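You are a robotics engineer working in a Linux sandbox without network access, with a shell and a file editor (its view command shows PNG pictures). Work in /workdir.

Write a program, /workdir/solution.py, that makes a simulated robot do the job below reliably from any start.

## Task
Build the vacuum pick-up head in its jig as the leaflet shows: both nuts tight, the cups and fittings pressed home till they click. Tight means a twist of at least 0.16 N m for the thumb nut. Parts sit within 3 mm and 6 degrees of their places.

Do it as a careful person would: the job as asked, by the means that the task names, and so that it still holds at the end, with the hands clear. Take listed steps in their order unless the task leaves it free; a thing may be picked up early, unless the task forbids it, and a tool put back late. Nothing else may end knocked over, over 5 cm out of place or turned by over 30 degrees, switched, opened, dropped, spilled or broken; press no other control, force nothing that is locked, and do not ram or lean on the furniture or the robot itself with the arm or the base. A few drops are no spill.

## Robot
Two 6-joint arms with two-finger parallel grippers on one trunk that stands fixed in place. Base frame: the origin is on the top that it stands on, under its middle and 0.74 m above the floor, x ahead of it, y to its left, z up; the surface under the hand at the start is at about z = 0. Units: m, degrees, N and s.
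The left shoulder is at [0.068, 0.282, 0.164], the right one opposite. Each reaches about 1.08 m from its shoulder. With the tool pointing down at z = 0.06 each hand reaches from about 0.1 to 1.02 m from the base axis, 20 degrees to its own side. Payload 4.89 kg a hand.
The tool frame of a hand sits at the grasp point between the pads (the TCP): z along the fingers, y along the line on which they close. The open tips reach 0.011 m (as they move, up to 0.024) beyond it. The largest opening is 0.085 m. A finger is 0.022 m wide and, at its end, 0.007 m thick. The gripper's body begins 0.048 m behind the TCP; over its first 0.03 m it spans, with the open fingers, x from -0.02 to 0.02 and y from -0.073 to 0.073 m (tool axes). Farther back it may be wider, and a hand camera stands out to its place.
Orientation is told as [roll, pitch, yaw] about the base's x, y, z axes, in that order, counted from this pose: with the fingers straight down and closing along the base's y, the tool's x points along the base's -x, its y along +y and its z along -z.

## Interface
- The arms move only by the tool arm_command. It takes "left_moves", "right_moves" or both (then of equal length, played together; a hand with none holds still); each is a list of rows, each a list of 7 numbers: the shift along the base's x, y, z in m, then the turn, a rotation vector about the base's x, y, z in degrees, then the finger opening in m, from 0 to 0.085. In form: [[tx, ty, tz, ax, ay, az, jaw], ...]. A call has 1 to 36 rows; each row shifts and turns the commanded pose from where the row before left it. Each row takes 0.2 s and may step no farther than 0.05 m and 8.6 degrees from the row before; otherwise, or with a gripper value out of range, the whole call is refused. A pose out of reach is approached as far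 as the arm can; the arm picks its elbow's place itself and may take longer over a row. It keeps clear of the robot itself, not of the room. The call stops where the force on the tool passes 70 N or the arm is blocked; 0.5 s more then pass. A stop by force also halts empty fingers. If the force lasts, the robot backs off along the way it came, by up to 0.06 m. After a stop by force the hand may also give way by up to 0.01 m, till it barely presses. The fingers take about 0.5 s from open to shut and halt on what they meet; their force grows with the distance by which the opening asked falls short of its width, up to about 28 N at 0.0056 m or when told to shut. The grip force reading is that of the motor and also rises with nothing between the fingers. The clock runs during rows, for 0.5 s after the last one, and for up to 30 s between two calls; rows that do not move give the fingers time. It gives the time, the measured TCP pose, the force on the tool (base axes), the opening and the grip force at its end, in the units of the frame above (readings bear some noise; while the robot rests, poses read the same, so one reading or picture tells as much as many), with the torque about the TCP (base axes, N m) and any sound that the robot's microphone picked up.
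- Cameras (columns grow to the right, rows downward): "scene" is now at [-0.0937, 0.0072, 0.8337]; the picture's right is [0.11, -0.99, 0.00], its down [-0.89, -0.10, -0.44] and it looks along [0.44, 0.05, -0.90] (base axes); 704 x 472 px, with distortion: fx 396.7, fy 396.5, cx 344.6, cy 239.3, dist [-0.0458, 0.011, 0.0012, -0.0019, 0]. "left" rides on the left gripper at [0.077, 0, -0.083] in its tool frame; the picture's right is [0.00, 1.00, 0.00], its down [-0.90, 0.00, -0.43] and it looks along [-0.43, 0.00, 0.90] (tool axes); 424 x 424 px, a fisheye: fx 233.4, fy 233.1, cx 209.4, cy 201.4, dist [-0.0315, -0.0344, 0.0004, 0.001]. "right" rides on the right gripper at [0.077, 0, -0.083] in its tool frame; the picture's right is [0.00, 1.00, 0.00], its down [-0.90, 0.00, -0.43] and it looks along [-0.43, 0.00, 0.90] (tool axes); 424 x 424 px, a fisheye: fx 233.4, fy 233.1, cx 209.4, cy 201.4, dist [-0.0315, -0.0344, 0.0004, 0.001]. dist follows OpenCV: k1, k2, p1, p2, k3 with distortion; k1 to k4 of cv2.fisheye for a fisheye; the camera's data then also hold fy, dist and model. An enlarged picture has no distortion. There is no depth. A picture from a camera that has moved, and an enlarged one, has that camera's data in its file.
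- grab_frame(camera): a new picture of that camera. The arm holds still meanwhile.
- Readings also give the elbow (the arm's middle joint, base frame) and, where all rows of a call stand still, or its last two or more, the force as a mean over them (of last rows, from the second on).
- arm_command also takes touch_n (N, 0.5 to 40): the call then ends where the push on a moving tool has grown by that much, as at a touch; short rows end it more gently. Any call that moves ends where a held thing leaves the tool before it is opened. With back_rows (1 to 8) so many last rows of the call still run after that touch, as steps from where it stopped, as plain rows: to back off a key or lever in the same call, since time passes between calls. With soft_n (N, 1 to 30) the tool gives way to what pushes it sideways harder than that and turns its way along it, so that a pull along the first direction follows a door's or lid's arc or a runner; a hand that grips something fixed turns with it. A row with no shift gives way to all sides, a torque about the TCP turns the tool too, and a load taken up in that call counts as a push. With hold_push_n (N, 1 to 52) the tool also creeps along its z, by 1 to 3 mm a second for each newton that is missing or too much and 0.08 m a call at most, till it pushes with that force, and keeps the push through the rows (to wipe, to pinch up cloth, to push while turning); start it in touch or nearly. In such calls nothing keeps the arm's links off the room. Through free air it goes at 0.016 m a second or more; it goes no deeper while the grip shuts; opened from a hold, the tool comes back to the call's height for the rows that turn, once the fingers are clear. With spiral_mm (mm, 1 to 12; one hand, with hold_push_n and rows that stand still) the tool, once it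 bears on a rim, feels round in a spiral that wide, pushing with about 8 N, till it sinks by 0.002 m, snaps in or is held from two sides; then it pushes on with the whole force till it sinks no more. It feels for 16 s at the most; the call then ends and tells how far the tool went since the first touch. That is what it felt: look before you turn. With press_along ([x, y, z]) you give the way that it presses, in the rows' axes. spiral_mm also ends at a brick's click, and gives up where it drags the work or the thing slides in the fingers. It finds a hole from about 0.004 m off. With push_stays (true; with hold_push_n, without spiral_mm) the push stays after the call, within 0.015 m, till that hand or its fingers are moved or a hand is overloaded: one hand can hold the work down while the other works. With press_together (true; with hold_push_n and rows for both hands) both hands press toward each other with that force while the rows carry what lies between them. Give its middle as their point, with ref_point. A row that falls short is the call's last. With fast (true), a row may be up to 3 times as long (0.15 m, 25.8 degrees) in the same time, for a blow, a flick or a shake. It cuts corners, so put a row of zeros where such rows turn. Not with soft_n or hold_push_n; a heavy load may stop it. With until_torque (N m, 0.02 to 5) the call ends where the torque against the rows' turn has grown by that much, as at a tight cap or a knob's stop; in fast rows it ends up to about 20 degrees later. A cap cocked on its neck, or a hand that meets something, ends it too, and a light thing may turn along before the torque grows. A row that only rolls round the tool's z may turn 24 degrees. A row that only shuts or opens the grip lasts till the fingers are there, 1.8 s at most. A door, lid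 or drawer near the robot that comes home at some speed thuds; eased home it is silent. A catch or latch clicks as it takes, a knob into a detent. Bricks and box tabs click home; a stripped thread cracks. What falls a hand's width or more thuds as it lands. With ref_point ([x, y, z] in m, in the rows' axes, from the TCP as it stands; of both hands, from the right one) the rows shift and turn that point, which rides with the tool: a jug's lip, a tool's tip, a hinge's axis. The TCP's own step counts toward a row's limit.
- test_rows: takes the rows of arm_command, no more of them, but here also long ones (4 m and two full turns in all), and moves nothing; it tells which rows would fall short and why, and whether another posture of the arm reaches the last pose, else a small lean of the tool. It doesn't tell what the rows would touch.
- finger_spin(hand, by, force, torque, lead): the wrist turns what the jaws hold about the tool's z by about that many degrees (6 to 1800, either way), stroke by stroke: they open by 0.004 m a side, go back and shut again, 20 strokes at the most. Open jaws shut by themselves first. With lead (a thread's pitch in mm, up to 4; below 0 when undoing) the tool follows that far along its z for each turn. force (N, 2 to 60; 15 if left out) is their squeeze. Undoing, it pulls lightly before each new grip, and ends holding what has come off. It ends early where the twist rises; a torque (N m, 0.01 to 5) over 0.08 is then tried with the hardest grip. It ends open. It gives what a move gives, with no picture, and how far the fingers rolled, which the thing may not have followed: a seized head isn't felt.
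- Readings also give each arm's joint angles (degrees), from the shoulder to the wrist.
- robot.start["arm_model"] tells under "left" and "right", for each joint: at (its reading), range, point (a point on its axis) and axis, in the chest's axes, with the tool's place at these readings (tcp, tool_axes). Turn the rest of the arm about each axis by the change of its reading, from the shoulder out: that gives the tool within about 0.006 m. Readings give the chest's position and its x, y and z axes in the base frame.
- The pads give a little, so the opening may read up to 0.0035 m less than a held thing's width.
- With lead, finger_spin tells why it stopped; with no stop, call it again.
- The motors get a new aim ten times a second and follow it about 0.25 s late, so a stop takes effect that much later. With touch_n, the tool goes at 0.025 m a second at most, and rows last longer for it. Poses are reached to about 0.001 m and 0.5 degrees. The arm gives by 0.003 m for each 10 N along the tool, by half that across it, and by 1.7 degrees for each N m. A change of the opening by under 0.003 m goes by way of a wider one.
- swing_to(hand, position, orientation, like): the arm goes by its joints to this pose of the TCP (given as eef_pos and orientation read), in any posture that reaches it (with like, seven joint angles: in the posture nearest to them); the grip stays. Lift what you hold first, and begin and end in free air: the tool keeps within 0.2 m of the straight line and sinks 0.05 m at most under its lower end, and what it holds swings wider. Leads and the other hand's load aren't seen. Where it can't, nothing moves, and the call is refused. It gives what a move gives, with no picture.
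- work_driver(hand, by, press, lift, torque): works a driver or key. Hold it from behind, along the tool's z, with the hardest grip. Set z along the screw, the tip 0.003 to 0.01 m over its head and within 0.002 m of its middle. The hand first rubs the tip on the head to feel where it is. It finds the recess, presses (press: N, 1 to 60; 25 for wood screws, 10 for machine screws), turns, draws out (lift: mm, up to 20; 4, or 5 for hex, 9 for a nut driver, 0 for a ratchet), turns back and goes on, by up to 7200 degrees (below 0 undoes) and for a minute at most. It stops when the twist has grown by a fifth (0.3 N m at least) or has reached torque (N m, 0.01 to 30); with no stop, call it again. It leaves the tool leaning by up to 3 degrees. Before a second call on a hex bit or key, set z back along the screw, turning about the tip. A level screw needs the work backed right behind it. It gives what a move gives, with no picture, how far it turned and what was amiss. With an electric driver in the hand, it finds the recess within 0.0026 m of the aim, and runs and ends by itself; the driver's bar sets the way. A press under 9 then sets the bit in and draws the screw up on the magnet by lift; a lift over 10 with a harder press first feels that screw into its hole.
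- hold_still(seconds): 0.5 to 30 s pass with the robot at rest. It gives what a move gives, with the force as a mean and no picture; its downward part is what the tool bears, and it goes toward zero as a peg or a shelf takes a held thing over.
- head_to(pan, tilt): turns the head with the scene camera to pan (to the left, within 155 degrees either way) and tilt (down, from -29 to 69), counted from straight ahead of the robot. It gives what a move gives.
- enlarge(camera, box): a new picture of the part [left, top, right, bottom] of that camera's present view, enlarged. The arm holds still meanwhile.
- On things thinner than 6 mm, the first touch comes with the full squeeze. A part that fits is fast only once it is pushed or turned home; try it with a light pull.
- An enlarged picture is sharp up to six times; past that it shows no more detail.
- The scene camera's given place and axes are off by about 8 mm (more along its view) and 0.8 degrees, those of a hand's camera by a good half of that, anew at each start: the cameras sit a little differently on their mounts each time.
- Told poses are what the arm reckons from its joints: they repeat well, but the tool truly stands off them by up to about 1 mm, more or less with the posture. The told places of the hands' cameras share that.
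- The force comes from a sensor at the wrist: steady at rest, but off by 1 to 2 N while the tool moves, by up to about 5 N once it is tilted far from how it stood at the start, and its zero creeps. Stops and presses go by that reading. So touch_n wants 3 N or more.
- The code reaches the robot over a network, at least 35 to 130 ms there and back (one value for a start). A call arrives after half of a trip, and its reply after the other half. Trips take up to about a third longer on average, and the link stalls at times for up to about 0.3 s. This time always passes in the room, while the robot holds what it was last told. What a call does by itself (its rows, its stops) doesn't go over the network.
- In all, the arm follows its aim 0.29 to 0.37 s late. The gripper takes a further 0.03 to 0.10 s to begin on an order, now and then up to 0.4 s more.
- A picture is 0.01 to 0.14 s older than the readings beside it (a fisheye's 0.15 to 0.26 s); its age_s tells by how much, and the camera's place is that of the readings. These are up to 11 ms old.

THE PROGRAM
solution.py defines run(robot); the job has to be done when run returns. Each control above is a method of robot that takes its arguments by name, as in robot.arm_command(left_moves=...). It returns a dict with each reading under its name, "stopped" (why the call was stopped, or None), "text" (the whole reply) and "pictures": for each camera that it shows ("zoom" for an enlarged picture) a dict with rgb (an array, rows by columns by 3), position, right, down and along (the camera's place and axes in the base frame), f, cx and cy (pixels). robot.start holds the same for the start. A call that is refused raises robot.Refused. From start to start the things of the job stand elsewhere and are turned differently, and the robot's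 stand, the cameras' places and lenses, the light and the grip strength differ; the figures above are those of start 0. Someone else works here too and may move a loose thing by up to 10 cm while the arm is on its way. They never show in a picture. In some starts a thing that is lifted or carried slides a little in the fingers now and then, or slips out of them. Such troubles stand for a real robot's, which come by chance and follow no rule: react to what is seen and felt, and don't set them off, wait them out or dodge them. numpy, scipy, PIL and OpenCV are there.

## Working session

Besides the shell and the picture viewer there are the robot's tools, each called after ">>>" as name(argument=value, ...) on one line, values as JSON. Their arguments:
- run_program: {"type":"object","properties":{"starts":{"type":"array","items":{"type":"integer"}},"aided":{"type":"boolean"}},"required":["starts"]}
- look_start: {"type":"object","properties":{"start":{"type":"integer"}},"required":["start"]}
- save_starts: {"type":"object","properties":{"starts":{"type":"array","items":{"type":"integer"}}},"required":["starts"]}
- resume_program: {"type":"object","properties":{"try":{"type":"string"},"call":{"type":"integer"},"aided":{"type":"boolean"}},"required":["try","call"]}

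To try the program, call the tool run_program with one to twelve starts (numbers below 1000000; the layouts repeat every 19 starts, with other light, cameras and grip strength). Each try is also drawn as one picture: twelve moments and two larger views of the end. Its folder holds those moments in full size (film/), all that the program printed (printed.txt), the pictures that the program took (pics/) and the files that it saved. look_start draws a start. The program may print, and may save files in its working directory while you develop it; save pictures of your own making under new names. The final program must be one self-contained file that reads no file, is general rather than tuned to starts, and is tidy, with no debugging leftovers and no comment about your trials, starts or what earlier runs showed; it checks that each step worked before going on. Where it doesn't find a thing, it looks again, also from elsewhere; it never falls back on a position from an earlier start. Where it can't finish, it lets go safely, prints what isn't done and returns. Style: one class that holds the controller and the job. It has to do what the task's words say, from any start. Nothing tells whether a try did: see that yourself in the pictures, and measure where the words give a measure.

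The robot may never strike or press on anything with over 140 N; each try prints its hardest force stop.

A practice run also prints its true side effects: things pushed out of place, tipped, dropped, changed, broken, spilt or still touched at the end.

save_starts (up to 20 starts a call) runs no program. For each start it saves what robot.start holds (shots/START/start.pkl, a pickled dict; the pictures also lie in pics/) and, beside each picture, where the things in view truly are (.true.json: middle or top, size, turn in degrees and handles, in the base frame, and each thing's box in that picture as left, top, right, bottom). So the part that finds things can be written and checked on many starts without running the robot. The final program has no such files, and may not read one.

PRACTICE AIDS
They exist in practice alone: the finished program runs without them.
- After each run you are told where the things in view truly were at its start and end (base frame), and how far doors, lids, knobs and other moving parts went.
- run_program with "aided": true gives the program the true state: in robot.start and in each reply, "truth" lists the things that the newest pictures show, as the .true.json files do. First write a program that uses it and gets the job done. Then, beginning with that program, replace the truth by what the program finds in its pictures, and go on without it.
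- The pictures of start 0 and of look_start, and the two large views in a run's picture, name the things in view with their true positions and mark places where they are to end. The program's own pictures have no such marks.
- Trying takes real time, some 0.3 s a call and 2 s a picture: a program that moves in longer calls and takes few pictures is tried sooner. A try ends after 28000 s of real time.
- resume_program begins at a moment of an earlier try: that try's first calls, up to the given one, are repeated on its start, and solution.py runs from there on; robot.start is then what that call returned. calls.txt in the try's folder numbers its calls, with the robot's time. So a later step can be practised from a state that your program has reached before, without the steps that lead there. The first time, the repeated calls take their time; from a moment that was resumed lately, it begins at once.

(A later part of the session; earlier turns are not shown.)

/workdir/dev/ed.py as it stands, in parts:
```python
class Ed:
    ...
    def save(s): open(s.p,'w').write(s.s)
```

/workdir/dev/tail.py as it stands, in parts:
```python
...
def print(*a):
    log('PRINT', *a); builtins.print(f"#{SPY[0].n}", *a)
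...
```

>>> run_program(starts=[57,58,59,60,61,62,63,64,65,66])

```text
start 57: the program ran to its end; ended at 997 s after 431 calls; force stops 0; side effects: none; picture: runs/030_start57/film.png
truly, at the start (base frame, m): vacuum manifold middle [0.435, 0.251, 0.021], turned -72.0 degrees; cover plate middle [0.391, -0.212, 0.017], turned -108.0 degrees; cup stem middle [0.194, 0.247, 0.028], turned -116.0 degrees; stem buffer middle [0.127, 0.228, 0.018], turned -116.0 degrees; cup stem middle [0.174, 0.206, 0.028], turned -116.0 degrees; stem buffer middle [0.107, 0.187, 0.018], turned -116.0 degrees; cup stem middle [0.153, 0.164, 0.028], turned -116.0 degrees; stem buffer middle [0.086, 0.146, 0.018], turned -116.0 degrees; cup stem middle [0.133, 0.123, 0.028], turned -116.0 degrees; suction cup middle [0.22, -0.185, 0.022], turned -99.0 degrees; suction cup middle [0.212, -0.23, 0.022], turned -99.0 degrees; suction cup middle [0.205, -0.276, 0.022], turned -99.0 degrees; suction cup middle [0.197, -0.321, 0.022], turned -99.0 degrees; air fitting middle [0.256, -0.284, 0.021], turned -99.0 degrees; air fitting middle [0.271, -0.193, 0.021], turned -99.0 degrees; vacuum sensor middle [0.249, -0.329, 0.027], turned -99.0 degrees
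truly, at the end (base frame, m): vacuum manifold middle [0.237, 0.034, 0.029], turned -90.0 degrees; cover plate middle [0.225, 0.035, 0.037], turned -90.0 degrees; cup stem middle [0.225, 0.014, 0.046], turned -120.0 degrees; cup stem middle [0.225, -0.026, 0.046], turned -122.0 degrees; suction cup middle [0.225, 0.095, 0.068], turned -105.0 degrees; suction cup middle [0.225, 0.054, 0.068], turned -90.0 degrees; suction cup middle [0.225, -0.026, 0.068], turned -104.0 degrees; suction cup middle [0.225, 0.014, 0.068], turned 45.0 degrees; air fitting middle [0.254, 0.088, 0.041], turned -90.0 degrees; air fitting middle [0.254, 0.052, 0.041], turned -90.0 degrees; vacuum sensor middle [0.254, 0.016, 0.047], turned -105.0 degrees; exhaust silencer middle [0.254, -0.02, 0.047], turned -89.0 degrees; thumb nut middle [0.225, -0.066, 0.047], turned -146.0 degrees; thumb nut middle [0.225, 0.134, 0.047], turned -91.0 degrees; fitting board middle [0.234, -0.257, 0.007], turned -99.0 degrees; stem board middle [0.14, 0.196, 0.007], turned -116.0 degrees
The pick-up head is built.

start 58: the program ran to its end; ended at 1061 s after 482 calls; force stops 0; side effects: none; picture: runs/030_start58/film.png
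truly, at the start (base frame, m): vacuum manifold middle [0.436, 0.253, 0.021], turned -72.0 degrees; cover plate middle [0.359, -0.286, 0.017], turned -65.0 degrees; cup stem middle [0.169, 0.274, 0.028], turned -81.0 degrees; stem buffer middle [0.125, 0.221, 0.018], turned -81.0 degrees; cup stem middle [0.177, 0.229, 0.028], turned -81.0 degrees; stem buffer middle [0.132, 0.175, 0.018], turned -81.0 degrees; cup stem middle [0.184, 0.183, 0.028], turned -81.0 degrees; suction cup middle [0.086, -0.141, 0.022], turned -58.0 degrees; suction cup middle [0.11, -0.18, 0.022], turned -58.0 degrees; suction cup middle [0.134, -0.219, 0.022], turned -58.0 degrees; suction cup middle [0.159, -0.258, 0.022], turned -58.0 degrees; air fitting middle [0.179, -0.191, 0.021], turned -58.0 degrees; air fitting middle [0.13, -0.113, 0.021], turned -58.0 degrees; vacuum sensor middle [0.203, -0.23, 0.027], turned -58.0 degrees; exhaust silencer middle [0.154, -0.152, 0.027], turned -58.0 degrees; thumb nut middle [0.372, -0.09, 0.008], turned -87.0 degrees
truly, at the end (base frame, m): vacuum manifold middle [0.237, -0.016, 0.029], turned -90.0 degrees; cover plate middle [0.226, -0.016, 0.037], turned -90.0 degrees; cup stem middle [0.226, -0.076, 0.046], turned 150.0 degrees; cup stem middle [0.226, -0.036, 0.046], turned -76.0 degrees; suction cup middle [0.226, -0.036, 0.068], turned -180.0 degrees; suction cup middle [0.226, 0.044, 0.068], turned -60.0 degrees; suction cup middle [0.226, -0.076, 0.068], turned -60.0 degrees; suction cup middle [0.225, 0.004, 0.068], turned 60.0 degrees; air fitting middle [0.254, 0.038, 0.041], turned -30.0 degrees; air fitting middle [0.254, 0.002, 0.041], turned 150.0 degrees; vacuum sensor middle [0.254, -0.034, 0.047], turned -59.0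 degrees; exhaust silencer middle [0.254, -0.07, 0.047], turned -29.0 degrees; thumb nut middle [0.225, 0.084, 0.047], turned -108.0 degrees; thumb nut middle [0.225, -0.116, 0.047], turned -90.0 degrees; fitting board middle [0.144, -0.186, 0.007], turned -58.0 degrees; plate rest middle [0.359, -0.286, 0.007], turned -65.0 degrees
The pick-up head is built.

start 59: the program ran to its end; ended at 1028 s after 468 calls; force stops 0; side effects: none; picture: runs/030_start59/film.png
truly, at the start (base frame, m): vacuum manifold middle [0.453, 0.254, 0.021], turned -90.0 degrees; cover plate middle [0.357, -0.166, 0.017], turned -91.0 degrees; cup stem middle [0.237, 0.405, 0.028], turned -68.0 degrees; stem buffer middle [0.207, 0.342, 0.018], turned -68.0 degrees; cup stem middle [0.255, 0.362, 0.028], turned -68.0 degrees; stem buffer middle [0.224, 0.3, 0.018], turned -68.0 degrees; cup stem middle [0.272, 0.32, 0.028], turned -68.0 degrees; stem buffer middle [0.242, 0.257, 0.018], turned -68.0 degrees; cup stem middle [0.29, 0.277, 0.028], turned -68.0 degrees; suction cup middle [0.18, -0.163, 0.022], turned -105.0 degrees; suction cup middle [0.168, -0.207, 0.022], turned -105.0 degrees; suction cup middle [0.156, -0.251, 0.022], turned -105.0 degrees; suction cup middle [0.144, -0.296, 0.022], turned -105.0 degrees; air fitting middle [0.206, -0.265, 0.021], turned -105.0 degrees; air fitting middle [0.23, -0.176, 0.021], turned -105.0 degrees; vacuum sensor middle [0.194, -0.309, 0.027], turned -105.0 degrees
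truly, at the end (base frame, m): vacuum manifold middle [0.237, 0.034, 0.029], turned -90.0 degrees; cover plate middle [0.226, 0.034, 0.037], turned -90.0 degrees; cup stem middle [0.225, 0.014, 0.046], turned 121.0 degrees; stem buffer middle [0.225, 0.095, 0.02], turned 137.0 degrees; cup stem middle [0.225, -0.026, 0.046], turned -77.0 degrees; stem buffer middle [0.225, 0.015, 0.02], turned -74.0 degrees; cup stem middle [0.225, 0.055, 0.046], turned -75.0 degrees; stem buffer middle [0.225, 0.054, 0.02], turned -78.0 degrees; cup stem middle [0.225, 0.095, 0.046], turned -75.0 degrees; suction cup middle [0.225, 0.095, 0.068], turned -103.0 degrees; suction cup middle [0.225, 0.014, 0.068], turned -104.0 degrees; suction cup middle [0.225, 0.055, 0.068], turned -120.0 degrees; suction cup middle [0.225, -0.026, 0.068], turned 16.0 degrees; air fitting middle [0.254, 0.052, 0.041], turned -90.0 degrees; air fitting middle [0.254, 0.088, 0.041], turned -90.0 degrees; vacuum sensor middle [0.254, 0.016, 0.047], turned 30.0 degrees
nut: the fingers met something on their way down
The pick-up head is built.

start 60: the program ran to its end; ended at 1039 s after 460 calls; force stops 0; side effects: none; picture: runs/030_start60/film.png
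truly, at the start (base frame, m): vacuum manifold middle [0.47, 0.241, 0.021], turned -91.0 degrees; cover plate middle [0.33, -0.188, 0.017], turned -107.0 degrees; stem buffer middle [0.295, 0.401, 0.018], turned -126.0 degrees; cup stem middle [0.337, 0.37, 0.028], turned -126.0 degrees; stem buffer middle [0.268, 0.363, 0.018], turned -126.0 degrees; cup stem middle [0.31, 0.333, 0.028], turned -126.0 degrees; stem buffer middle [0.241, 0.326, 0.018], turned -126.0 degrees; cup stem middle [0.283, 0.296, 0.028], turned -126.0 degrees; stem buffer middle [0.214, 0.289, 0.018], turned -126.0 degrees; cup stem middle [0.256, 0.258, 0.028], turned -126.0 degrees; suction cup middle [0.069, -0.132, 0.022], turned -58.0 degrees; suction cup middle [0.093, -0.171, 0.022], turned -58.0 degrees; suction cup middle [0.118, -0.21, 0.022], turned -58.0 degrees; suction cup middle [0.143, -0.249, 0.022], turned -58.0 degrees; air fitting middle [0.162, -0.182, 0.021], turned -58.0 degrees; air fitting middle [0.112, -0.104, 0.021], turned -58.0 degrees
truly, at the end (base frame, m): vacuum manifold middle [0.237, 0.035, 0.029], turned -90.0 degrees; cover plate middle [0.225, 0.035, 0.037], turned -90.0 degrees; stem buffer middle [0.226, -0.025, 0.02], turned -125.0 degrees; cup stem middle [0.225, -0.025, 0.046], turned -121.0 degrees; stem buffer middle [0.225, 0.056, 0.02], turned -125.0 degrees; cup stem middle [0.225, 0.056, 0.046], turned -121.0 degrees; stem buffer middle [0.226, 0.016, 0.02], turned -124.0 degrees; cup stem middle [0.225, 0.015, 0.046], turned -120.0 degrees; stem buffer middle [0.225, 0.095, 0.02], turned -122.0 degrees; cup stem middle [0.225, 0.095, 0.046], turned -120.0 degrees; suction cup middle [0.225, 0.015, 0.068], turned -179.0 degrees;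 suction cup middle [0.225, 0.095, 0.068], turned -60.0 degrees; suction cup middle [0.225, 0.056, 0.068], turned -58.0 degrees; suction cup middle [0.225, -0.025, 0.068], turned 60.0 degrees; air fitting middle [0.254, 0.089, 0.041], turned -30.0 degrees; air fitting middle [0.254, 0.053, 0.041], turned 150.0 degrees
The pick-up head is built.

start 61: the program ran to its end; ended at 1024 s after 477 calls; force stops 0; side effects: none; picture: runs/030_start61/film.png
truly, at the start (base frame, m): vacuum manifold middle [0.382, 0.169, 0.021], turned -107.0 degrees; cover plate middle [0.352, -0.349, 0.017], turned -97.0 degrees; stem buffer middle [0.163, 0.27, 0.018], turned -117.0 degrees; cup stem middle [0.209, 0.247, 0.028], turned -117.0 degrees; stem buffer middle [0.142, 0.229, 0.018], turned -117.0 degrees; cup stem middle [0.188, 0.206, 0.028], turned -117.0 degrees; stem buffer middle [0.121, 0.188, 0.018], turned -117.0 degrees; cup stem middle [0.167, 0.165, 0.028], turned -117.0 degrees; stem buffer middle [0.1, 0.148, 0.018], turned -117.0 degrees; cup stem middle [0.146, 0.124, 0.028], turned -117.0 degrees; suction cup middle [0.203, -0.277, 0.022], turned -103.0 degrees; suction cup middle [0.193, -0.322, 0.022], turned -103.0 degrees; suction cup middle [0.183, -0.367, 0.022], turned -103.0 degrees; air fitting middle [0.234, -0.378, 0.021], turned -103.0 degrees; air fitting middle [0.254, -0.288, 0.021], turned -103.0 degrees; vacuum sensor middle [0.224, -0.423, 0.027], turned -103.0 degrees
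truly, at the end (base frame, m): vacuum manifold middle [0.237, -0.065, 0.029], turned -90.0 degrees; cover plate middle [0.225, -0.065, 0.037], turned -90.0 degrees; cup stem middle [0.224, -0.005, 0.046], turned -120.0 degrees; cup stem middle [0.224, -0.085, 0.046], turned -119.0 degrees; cup stem middle [0.225, -0.124, 0.046], turned -122.0 degrees; suction cup middle [0.224, -0.005, 0.068], turned -104.0 degrees; suction cup middle [0.224, -0.085, 0.068], turned 60.0 degrees; suction cup middle [0.225, -0.124, 0.068], turned 60.0 degrees; air fitting middle [0.254, -0.011, 0.041], turned -90.0 degrees; vacuum sensor middle [0.254, -0.083, 0.047], turned 78.0 degrees; exhaust silencer middle [0.254, -0.119, 0.047], turned -90.0 degrees; thumb nut middle [0.225, -0.165, 0.047], turned -135.0 degrees; thumb nut middle [0.224, 0.035, 0.047], turned -91.0 degrees; fitting board middle [0.213, -0.35, 0.007], turned -103.0 degrees; plate rest middle [0.352, -0.349, 0.007], turned -97.0 degrees; stem board middle [0.154, 0.197, 0.007], turned -117.0 degrees
cup: it has shifted in the fingers
The pick-up head is built.

start 62: the program ran to its end; ended at 1074 s after 491 calls; force stops 0; side effects: none; picture: runs/030_start62/film.png
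truly, at the start (base frame, m): vacuum manifold middle [0.447, 0.208, 0.021], turned -100.0 degrees; cover plate middle [0.404, -0.16, 0.017], turned -105.0 degrees; stem buffer middle [0.25, 0.395, 0.018], turned -96.0 degrees; cup stem middle [0.302, 0.39, 0.028], turned -96.0 degrees; stem buffer middle [0.246, 0.35, 0.018], turned -96.0 degrees; cup stem middle [0.298, 0.344, 0.028], turned -96.0 degrees; stem buffer middle [0.241, 0.304, 0.018], turned -96.0 degrees; cup stem middle [0.293, 0.299, 0.028], turned -96.0 degrees; stem buffer middle [0.237, 0.258, 0.018], turned -96.0 degrees; cup stem middle [0.289, 0.253, 0.028], turned -96.0 degrees; suction cup middle [0.187, -0.194, 0.022], turned -96.0 degrees; suction cup middle [0.182, -0.239, 0.022], turned -96.0 degrees; suction cup middle [0.177, -0.285, 0.022], turned -96.0 degrees; suction cup middle [0.172, -0.331, 0.022], turned -96.0 degrees; air fitting middle [0.229, -0.291, 0.021], turned -96.0 degrees; air fitting middle [0.239, -0.199, 0.021], turned -96.0 degrees
truly, at the end (base frame, m): vacuum manifold middle [0.237, 0.035, 0.029], turned -90.0 degrees; cover plate middle [0.226, 0.035, 0.037], turned -90.0 degrees; stem buffer middle [0.225, -0.025, 0.02], turned -79.0 degrees; cup stem middle [0.226, -0.025, 0.046], turned -74.0 degrees; stem buffer middle [0.225, 0.055, 0.02], turned -84.0 degrees; cup stem middle [0.225, 0.055, 0.046], turned -85.0 degrees; stem buffer middle [0.225, 0.015, 0.02], turned -84.0 degrees; cup stem middle [0.225, 0.015, 0.046], turned -82.0 degrees; stem buffer middle [0.225, 0.095, 0.02], turned -101.0 degrees; cup stem middle [0.225, 0.095, 0.046], turned -90.0 degrees; suction cup middle [0.225, 0.095, 0.068], turned -89.0 degrees; suction cup middle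 [0.225, 0.015, 0.068], turned -89.0 degrees; suction cup middle [0.225, 0.055, 0.068], turned 31.0 degrees; suction cup middle [0.226, -0.025, 0.068], turned 46.0 degrees; air fitting middle [0.254, 0.089, 0.041], turned -89.0 degrees; air fitting middle [0.254, 0.053, 0.041], turned -89.0 degrees
manifold: it slipped out of the fingers
buffer: it slipped out of the fingers
The pick-up head is built.

start 63: the program ran to its end; ended at 1080 s after 506 calls; force stops 0; side effects: none; picture: runs/030_start63/film.png
truly, at the start (base frame, m): vacuum manifold middle [0.436, 0.213, 0.021], turned -94.0 degrees; cover plate middle [0.434, -0.209, 0.017], turned -101.0 degrees; cup stem middle [0.124, 0.322, 0.028], turned -59.0 degrees; cup stem middle [0.147, 0.282, 0.028], turned -59.0 degrees; stem buffer middle [0.126, 0.216, 0.018], turned -59.0 degrees; cup stem middle [0.171, 0.243, 0.028], turned -59.0 degrees; stem buffer middle [0.149, 0.177, 0.018], turned -59.0 degrees; cup stem middle [0.194, 0.203, 0.028], turned -59.0 degrees; suction cup middle [0.127, -0.151, 0.022], turned -113.0 degrees; suction cup middle [0.109, -0.194, 0.022], turned -113.0 degrees; suction cup middle [0.092, -0.236, 0.022], turned -113.0 degrees; air fitting middle [0.14, -0.256, 0.021], turned -113.0 degrees; air fitting middle [0.175, -0.171, 0.021], turned -113.0 degrees; exhaust silencer middle [0.157, -0.214, 0.027], turned -113.0 degrees; thumb nut middle [0.371, 0.056, 0.008], turned -105.0 degrees; thumb nut middle [0.307, 0.053, 0.008], turned -120.0 degrees
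truly, at the end (base frame, m): vacuum manifold middle [0.237, 0.034, 0.029], turned -90.0 degrees; cover plate middle [0.225, 0.034, 0.037], turned -90.0 degrees; cup stem middle [0.225, -0.026, 0.046], turned 179.0 degrees; cup stem middle [0.225, 0.054, 0.046], turned -180.0 degrees; stem buffer middle [0.225, 0.054, 0.02], turned -55.0 degrees; cup stem middle [0.225, 0.014, 0.046], turned -55.0 degrees; stem buffer middle [0.225, -0.026, 0.02], turned -56.0 degrees; cup stem middle [0.225, 0.094, 0.046], turned -56.0 degrees; suction cup middle [0.225, 0.094, 0.068], turned -136.0 degrees; suction cup middle [0.225, 0.014, 0.068], turned -104.0 degrees; suction cup middle [0.226, 0.054, 0.068], turned -15.0 degrees; suction cup middle [0.225, -0.026, 0.068], turned -15.0 degrees; air fitting middle [0.254, 0.088, 0.041], turned 32.0 degrees; air fitting middle [0.254, 0.052, 0.041], turned -90.0 degrees; vacuum sensor middle [0.254, 0.016, 0.047], turned -1.0 degrees; exhaust silencer middle [0.254, -0.02, 0.047], turned -90.0 degrees
The pick-up head is built.

start 64: the simulator could not run this start; take another

start 65: the program ran to its end; ended at 1039 s after 464 calls; force stops 0; side effects: none; picture: runs/030_start65/film.png
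truly, at the start (base frame, m): vacuum manifold middle [0.438, 0.244, 0.021], turned -75.0 degrees; cover plate middle [0.453, -0.171, 0.017], turned -86.0 degrees; stem buffer middle [0.267, 0.398, 0.018], turned -116.0 degrees; cup stem middle [0.314, 0.375, 0.028], turned -116.0 degrees; stem buffer middle [0.247, 0.356, 0.018], turned -116.0 degrees; cup stem middle [0.294, 0.333, 0.028], turned -116.0 degrees; stem buffer middle [0.227, 0.315, 0.018], turned -116.0 degrees; cup stem middle [0.274, 0.292, 0.028], turned -116.0 degrees; stem buffer middle [0.207, 0.273, 0.018], turned -116.0 degrees; cup stem middle [0.253, 0.251, 0.028], turned -116.0 degrees; suction cup middle [0.224, -0.186, 0.022], turned -118.0 degrees; suction cup middle [0.202, -0.226, 0.022], turned -118.0 degrees; suction cup middle [0.181, -0.267, 0.022], turned -118.0 degrees; suction cup middle [0.159, -0.308, 0.022], turned -118.0 degrees; air fitting middle [0.227, -0.291, 0.021], turned -118.0 degrees; air fitting middle [0.27, -0.21, 0.021], turned -118.0 degrees
truly, at the end (base frame, m): vacuum manifold middle [0.237, 0.035, 0.029], turned -90.0 degrees; cover plate middle [0.225, 0.036, 0.037], turned -90.0 degrees; stem buffer middle [0.224, -0.025, 0.02], turned -123.0 degrees; cup stem middle [0.225, -0.025, 0.046], turned -121.0 degrees; stem buffer middle [0.224, 0.015, 0.02], turned -127.0 degrees; cup stem middle [0.225, 0.055, 0.046], turned -121.0 degrees; stem buffer middle [0.225, 0.055, 0.02], turned -125.0 degrees; cup stem middle [0.225, 0.015, 0.046], turned -120.0 degrees; stem buffer middle [0.225, 0.095, 0.02], turned -124.0 degrees; cup stem middle [0.225, 0.095, 0.046], turned -124.0 degrees; suction cup middle [0.225, 0.095, 0.068], turned -122.0 degrees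; suction cup middle [0.225, -0.025, 0.068], turned -121.0 degrees; suction cup middle [0.225, 0.055, 0.068], turned -120.0 degrees; suction cup middle [0.225, 0.015, 0.068], turned 14.0 degrees; air fitting middle [0.254, 0.089, 0.041], turned -90.0 degrees; air fitting middle [0.254, 0.053, 0.041], turned -90.0 degrees
cover: the fingers met something on their way down
The pick-up head is built.

start 66: the program ran to its end; ended at 991 s after 454 calls; force stops 0; side effects: none; picture: runs/030_start66/film.png
truly, at the start (base frame, m): vacuum manifold middle [0.405, 0.267, 0.021], turned -71.0 degrees; cover plate middle [0.436, -0.169, 0.017], turned -88.0 degrees; cup stem middle [0.16, 0.317, 0.028], turned -100.0 degrees; cup stem middle [0.152, 0.272, 0.028], turned -100.0 degrees; stem buffer middle [0.093, 0.236, 0.018], turned -100.0 degrees; cup stem middle [0.144, 0.227, 0.028], turned -100.0 degrees; stem buffer middle [0.085, 0.19, 0.018], turned -100.0 degrees; cup stem middle [0.136, 0.181, 0.028], turned -100.0 degrees; suction cup middle [0.188, -0.182, 0.022], turned -103.0 degrees; suction cup middle [0.178, -0.227, 0.022], turned -103.0 degrees; suction cup middle [0.168, -0.272, 0.022], turned -103.0 degrees; suction cup middle [0.157, -0.317, 0.022], turned -103.0 degrees; air fitting middle [0.218, -0.283, 0.021], turned -103.0 degrees; air fitting middle [0.239, -0.194, 0.021], turned -103.0 degrees; vacuum sensor middle [0.208, -0.328, 0.027], turned -103.0 degrees; exhaust silencer middle [0.228, -0.238, 0.027], turned -103.0 degrees
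truly, at the end (base frame, m): vacuum manifold middle [0.237, 0.036, 0.029], turned -90.0 degrees; cover plate middle [0.225, 0.035, 0.037], turned -90.0 degrees; cup stem middle [0.225, -0.025, 0.046], turned 120.0 degrees; cup stem middle [0.226, 0.015, 0.046], turned -101.0 degrees; suction cup middle [0.225, 0.095, 0.068], turned -105.0 degrees; suction cup middle [0.226, 0.015, 0.068], turned -104.0 degrees; suction cup middle [0.225, -0.025, 0.068], turned 31.0 degrees; suction cup middle [0.225, 0.056, 0.068], turned 31.0 degrees; air fitting middle [0.254, 0.09, 0.041], turned -90.0 degrees; air fitting middle [0.254, 0.054, 0.041], turned -90.0 degrees; vacuum sensor middle [0.254, 0.018, 0.047], turned 45.0 degrees; exhaust silencer middle [0.254, -0.018, 0.047], turned -90.0 degrees; thumb nut middle [0.225, -0.064, 0.047], turned -124.0 degrees; thumb nut middle [0.225, 0.136, 0.047], turned -124.0 degrees; fitting board middle [0.198, -0.255, 0.007], turned -103.0 degrees; plate rest middle [0.436, -0.169, 0.007], turned -88.0 degrees
The pick-up head is built.
```

```bash
cd /workdir; cat > dev/ends.py <<'E'
import sys,glob
from PIL import Image, ImageDraw
ds=sorted(d for d in glob.glob(f'runs/{sys.argv[1]}_start*') if glob.glob(d+'/pics/*_zoom.png'))
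W=Image.new('RGB',(1800,220*((len(ds)+1)//2)))
for i,d in enumerate(ds):
    f=sorted(glob.glob(d+'/pics/*_zoom.png'))
    x0=(i%2)*900; y0=(i//2)*220
    last=Image.open(sorted(glob.glob(d+'/film/*.png'))[-1]).crop((170,210,470,350)).resize((460,215),Image.LANCZOS)
    W.paste(last,(x0,y0))
    for k,n in enumerate((-3,-1)):
        a=Image.open(f[n]); a.thumbnail((215,215)); W.paste(a,(x0+462+217*k,y0))
    ImageDraw.Draw(W).text((x0+3,y0+3),d[9:],fill='yellow')
    L=[l.split() for l in open(d+'/calls.txt')]
    L=[(float(l[1]),l[3]) for l in L if len(l)>=4 and l[0].isdigit()]
    print(d[5:],'spins',[round(L[i][0]-L[i-1][0]) for i in range(1,len(L)) if L[i][1]=='finger_spin'])
W.save('/tmp/ends.png')
E
python3 dev/ends.py 030
```

```text
030_start57 spins [50, 50, 50, 13, 50, 51, 50, 12]
030_start58 spins [50, 50, 50, 15, 41, 41, 41, 12]
030_start59 spins [50, 49, 50, 12, 48, 50, 49, 12]
030_start60 spins [49, 49, 50, 15, 49, 49, 49, 12]
030_start61 spins [48, 48, 48, 12, 48, 48, 48, 12]
030_start62 spins [48, 49, 48, 14, 49, 49, 50, 12]
030_start63 spins [50, 50, 50, 12, 50, 50, 50, 24]
030_start65 spins [51, 50, 51, 12, 52, 50, 52, 13]
030_start66 spins [49, 49, 49, 12, 49, 49, 56]
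```

View /tmp/ends.png

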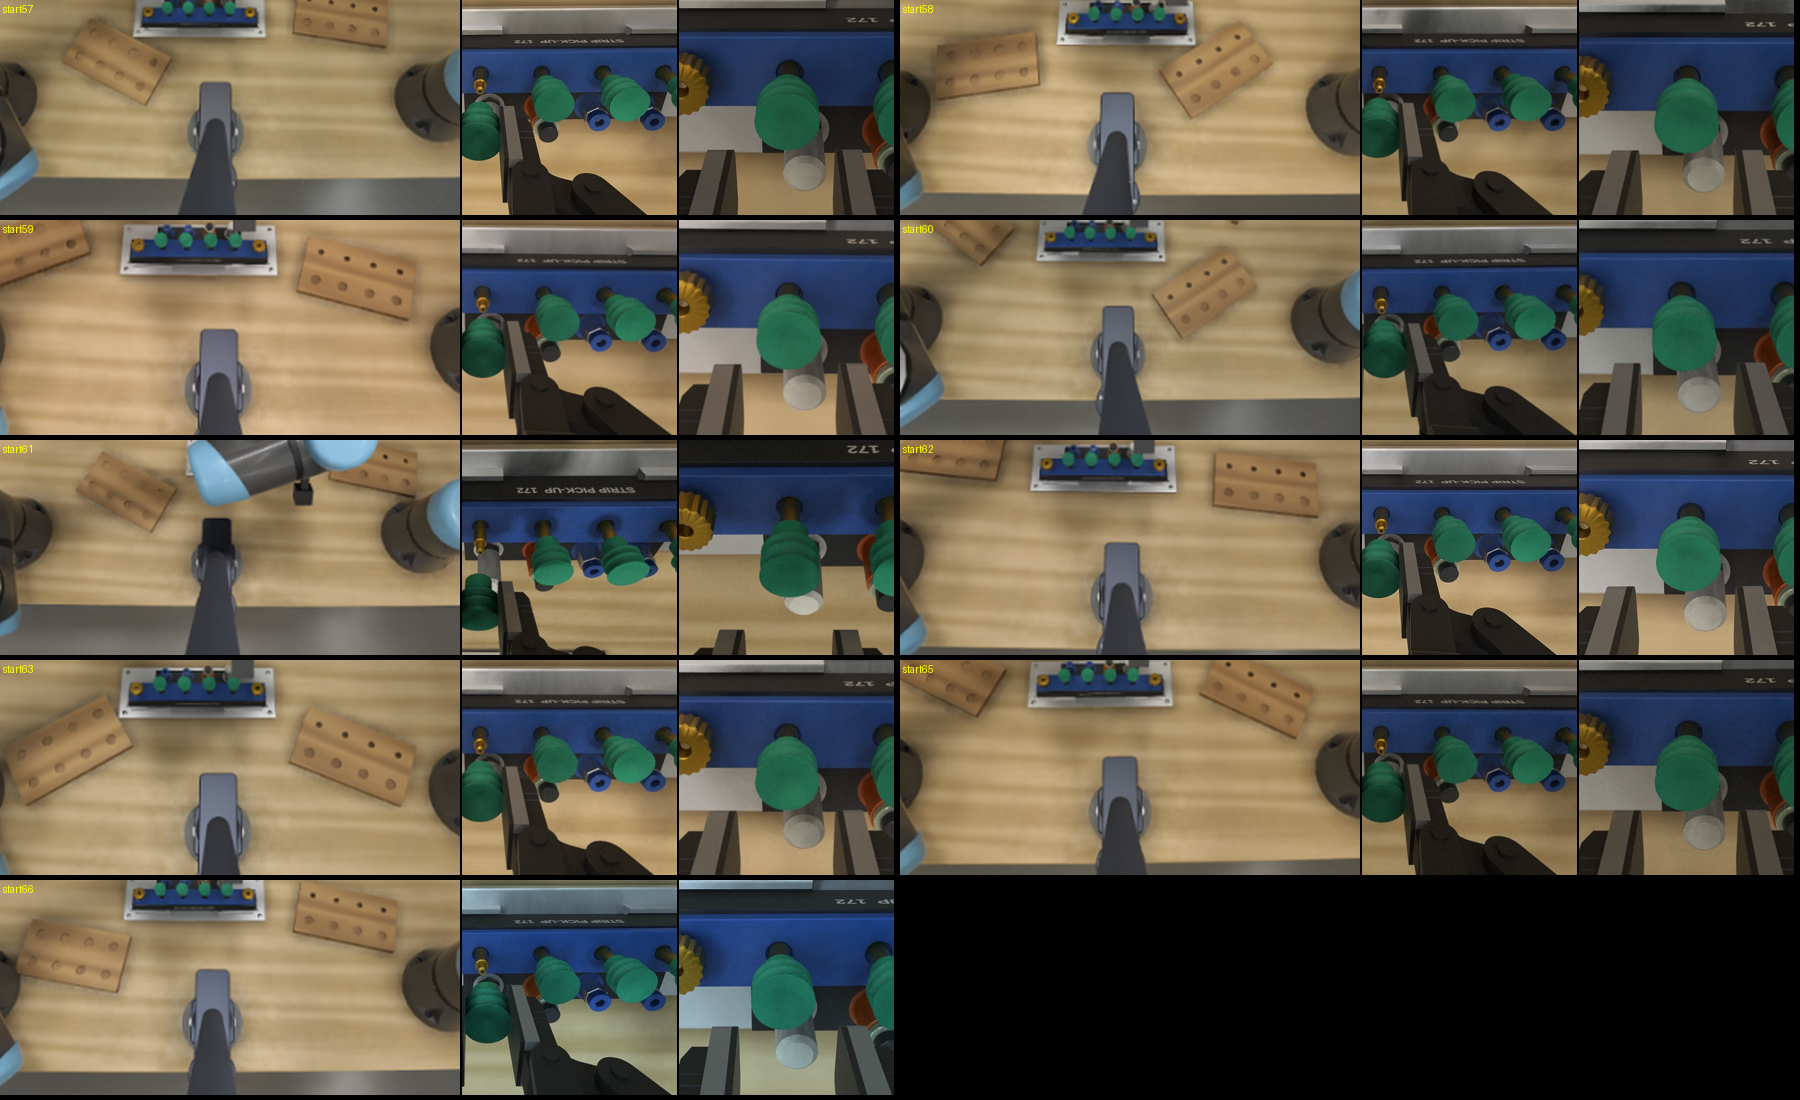

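```bash
cd /workdir; python3 - <<'E'
import glob
for s in (59,65):
    d=f'runs/030_start{s}'
    L=[l.split() for l in open(d+'/calls.txt')]
    L=[(int(l[0]),float(l[1]),l[3]) for l in L if len(l)>=4 and l[0].isdigit()]
    sp=[l for l in L if l[2]=='finger_spin']
    print(s,'spins',[(a,b) for a,b,_ in sp])
    print(' '.join(f"{a}{c[0]}" for a,b,c in L if sp[0][0]-62<a<sp[4][0]))
    print([p.split('/')[-1][:3] for p in sorted(glob.glob(d+'/pics/*.png'))][30:90])
E
cat runs/030_start59/pics/$(ls runs/030_start59/pics | grep json | sed -n 60p) | head -c 600
```

```text
59 spins [(253, 433.6), (255, 484.3), (257, 535.8), (259, 549.4), (294, 647.8), (296, 698.9), (298, 749.5), (300, 762.9)]
192a 193a 194a 195a 196a 197e 198t 199a 200e 201t 202a 203e 204a 205a 206a 207a 208a 209a 210e 211e 212a 213a 214a 215a 216a 217a 218e 219a 220e 221a 222e 223a 224a 225a 226a 227a 228a 229e 230e 231a 232a 233a 234a 235a 236a 237a 238e 239t 240a 241e 242a 243a 244a 245a 246a 247a 248e 249e 250a 251a 252a 253f 254a 255f 256a 257f 258a 259f 260a 261a 262e 263t 264a 265e 266a 267a 268a 269t 270a 271e 272t 273a 274e 275t 276a 277e 278t 279a 280e 281t 282a 283a 284a 285a 286a 287a 288a 289e 290e 291a 292a 293a
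['126', '127', '134', '144', '153', '161', '162', '169', '172', '180', '181', '188', '191', '199', '200', '207', '210', '213', '221', '222', '229', '232', '235', '243', '244', '252', '254', '256', '264', '265', '273', '277', '284', '285', '302', '305', '312', '315', '318', '321', '330', '331', '348', '357', '360', '363', '366', '369', '372', '375', '378', '385', '386', '394', '397', '404', '405', '411', '414', '422']
65 spins [(246, 442.6), (248, 494.4), (250, 547.0), (252, 560.8), (270, 635.4), (272, 686.9), (274, 740.2), (276, 754.2)]
185a 186a 187a 188a 189a 190a 191e 192e 193a 194a 195a 196a 197a 198e 199a 200e 201a 202e 203a 204a 205a 206a 207a 208e 209t 210a 211e 212a 213e 214a 215e 216a 217a 218a 219a 220a 221a 222e 223e 224a 225a 226a 227a 228a 229a 230a 231e 232t 233a 234e 235a 236a 237a 238a 239a 240a 241e 242e 243a 244a 245a 246f 247a 248f 249a 250f 251a 252f 253a 254a 255e 256t 257a 258e 259a 260a 261a 262a 263a 264a 265e 266e 267a 268a 269a
['126', '127', '133', '137', '140', '148', '149', '156', '159', '167', '168', '175', '178', '186', '187', '194', '197', '205', '206', '213', '216', '224', '225', '231', '233', '235', '242', '245', '248', '250', '258', '259', '267', '270', '278', '279', '295', '298', '306', '307', '323', '332', '335', '338', '341', '344', '347', '350', '353', '356', '364', '365', '372', '375', '378', '385', '386', '392', '396', '399']
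{"position": [0.2249, -0.042, 0.1853], "right": [-0.9999, 0.0133, -0.0004], "down": [0.0119, 0.9029, 0.4297], "along": [0.006, 0.4297, -0.9029], "f": 518.5, "cx": 317.0, "cy": 217.0, "age_s": 0.185}
```

```bash
cd /workdir; python3 - <<'E'
from PIL import Image, ImageDraw
import glob
W=Image.new('RGB',(1800,600))
for r,(s,ns) in enumerate(((59,['302','305','312','315','318','321']),(65,['231','233','235','242','245','250']))):
    for k,n in enumerate(ns):
        f=glob.glob(f'runs/030_start{s}/pics/{n}_*.png')[0]
        a=Image.open(f); a.thumbnail((298,298)); W.paste(a,(300*k,300*r))
        ImageDraw.Draw(W).text((300*k+3,300*r+3),f'{s}:{n}',fill='yellow')
W.save('/tmp/ev.png')
E
```

```text
(no output)
```

View /tmp/ev.png

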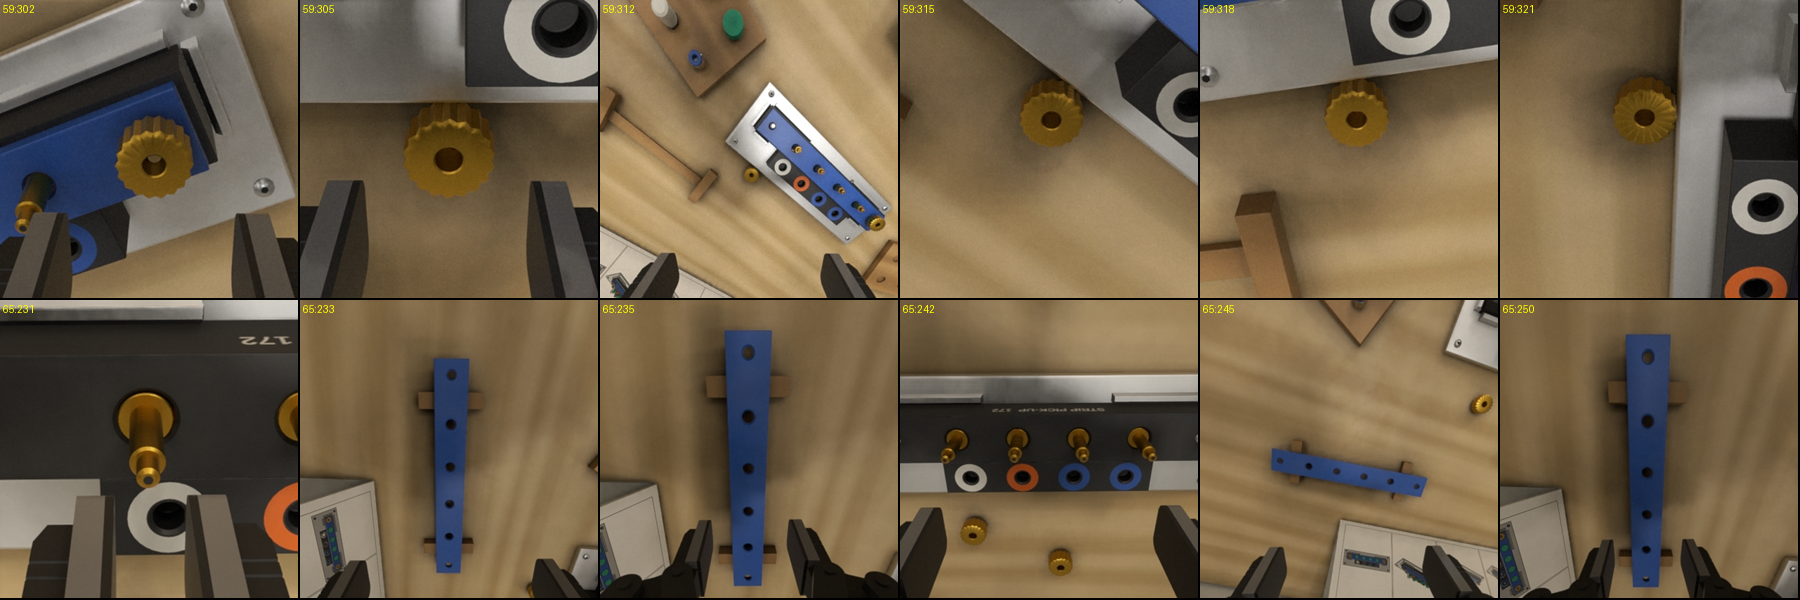

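```bash
cd /workdir; sed -n 200,208p runs/030_start65/calls.txt; cat > dev/touch.py <<'E'
def run(robot):
    r=robot.start
    H='left' if r['left_eef_pos'][2]<r['right_eef_pos'][2] else 'right'
    def show(tag,r): print(tag,H,r[H+'_eef_pos'],r[H+'_orientation'],'F',r[H+'_ft_force'],'M',r[H+'_moment'],'w',r[H+'_grip_width'],r.get('stopped'))
    show('start',r)
    w=min(0.085,r[H+'_grip_width'])
    show('still',robot.hold_still(seconds=0.5))
    robot.grab_frame(camera=H); robot.enlarge(camera='scene',box=[300,80,560,260])
    for k in range(4):
        show('up',robot.arm_command(**{H+'_moves':[[0,0,0.003,0,0,0,w],[0]*6+[w],[0]*6+[w]]}))
E
cp dev/touch.py solution.py
```

```text
200 314.4 s enlarge
201 316.1 s arm_command
202 316.1 s enlarge
203 317.6 s arm_command
204 322.3 s arm_command
205 323.3 s arm_command
206 325.5 s arm_command
207 329.9 s arm_command
208 329.9 s enlarge
```

>>> resume_program(try="030_start65", call=204)

```text
start 65: the program ran to its end; ended at 329 s after 7 calls; force stops 0; side effects: none; picture: runs/031_start65/film.png
truly, at the start (base frame, m): vacuum manifold middle [0.438, 0.244, 0.021], turned -75.0 degrees; cover plate middle [0.453, -0.171, 0.017], turned -86.0 degrees; stem buffer middle [0.267, 0.398, 0.018], turned -116.0 degrees; cup stem middle [0.314, 0.375, 0.028], turned -116.0 degrees; stem buffer middle [0.247, 0.356, 0.018], turned -116.0 degrees; cup stem middle [0.294, 0.333, 0.028], turned -116.0 degrees; stem buffer middle [0.227, 0.315, 0.018], turned -116.0 degrees; cup stem middle [0.274, 0.292, 0.028], turned -116.0 degrees; stem buffer middle [0.207, 0.273, 0.018], turned -116.0 degrees; cup stem middle [0.253, 0.251, 0.028], turned -116.0 degrees; suction cup middle [0.224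, -0.186, 0.022], turned -118.0 degrees; suction cup middle [0.202, -0.226, 0.022], turned -118.0 degrees; suction cup middle [0.181, -0.267, 0.022], turned -118.0 degrees; suction cup middle [0.159, -0.308, 0.022], turned -118.0 degrees; air fitting middle [0.227, -0.291, 0.021], turned -118.0 degrees; air fitting middle [0.27, -0.21, 0.021], turned -118.0 degrees
truly, at the end (base frame, m): vacuum manifold middle [0.237, 0.035, 0.029], turned -90.0 degrees; cover plate middle [0.453, -0.171, 0.017], turned -86.0 degrees; stem buffer middle [0.225, -0.025, 0.02], turned -123.0 degrees; cup stem middle [0.226, -0.025, 0.046], turned -120.0 degrees; stem buffer middle [0.225, 0.015, 0.02], turned -127.0 degrees; cup stem middle [0.226, 0.055, 0.046], turned -121.0 degrees; stem buffer middle [0.226, 0.055, 0.02], turned -125.0 degrees; cup stem middle [0.226, 0.015, 0.046], turned -120.0 degrees; stem buffer middle [0.225, 0.095, 0.02], turned -123.0 degrees; cup stem middle [0.226, 0.095, 0.046], turned -121.0 degrees; suction cup middle [0.224, -0.186, 0.022], turned -118.0 degrees; suction cup middle [0.202, -0.226, 0.022], turned -118.0 degrees; suction cup middle [0.181, -0.267, 0.022], turned -118.0 degrees; suction cup middle [0.159, -0.308, 0.022], turned -118.0 degrees; air fitting middle [0.227, -0.291, 0.021], turned -118.0 degrees; air fitting middle [0.27, -0.21, 0.021], turned -118.0 degrees
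start right [0.4529, -0.1725, 0.0377] [0.0, -0.1, 94.4] F [-0.6, 1.0, 0.1] M [-0.13, -0.06, 0.04] w 0.0459 None
still right [0.4529, -0.1725, 0.0378] [0.0, -0.1, 94.4] F [-0.6, 1.2, -0.2] M [-0.17, -0.06, 0.04] w 0.0459 None
up right [0.453, -0.1725, 0.0406] [-0.1, -0.1, 94.4] F [-0.5, 1.0, -0.4] M [-0.13, -0.06, 0.02] w 0.0459 None
up right [0.4527, -0.1718, 0.0431] [0.0, -0.1, 94.4] F [0.0, 1.1, -0.5] M [-0.16, 0.02, -0.02] w 0.0459 None
up right [0.4528, -0.172, 0.0462] [-0.1, -0.1, 94.4] F [-0.5, 0.6, -0.9] M [-0.1, -0.04, 0.01] w 0.0459 None
up right [0.4528, -0.1718, 0.0493] [-0.1, -0.1, 94.4] F [-0.4, 1.1, -0.5] M [-0.17, -0.03, 0.0] w 0.0459 None
```

```bash
cd /workdir; cp main.py solution.py; cmp solution.py runs/030_start65/solution.py && echo "final program restored"; ls runs/031_start65/pics
```

```text
final program restored
241_right.json
241_right.png
242_zoom.json
242_zoom.png
```

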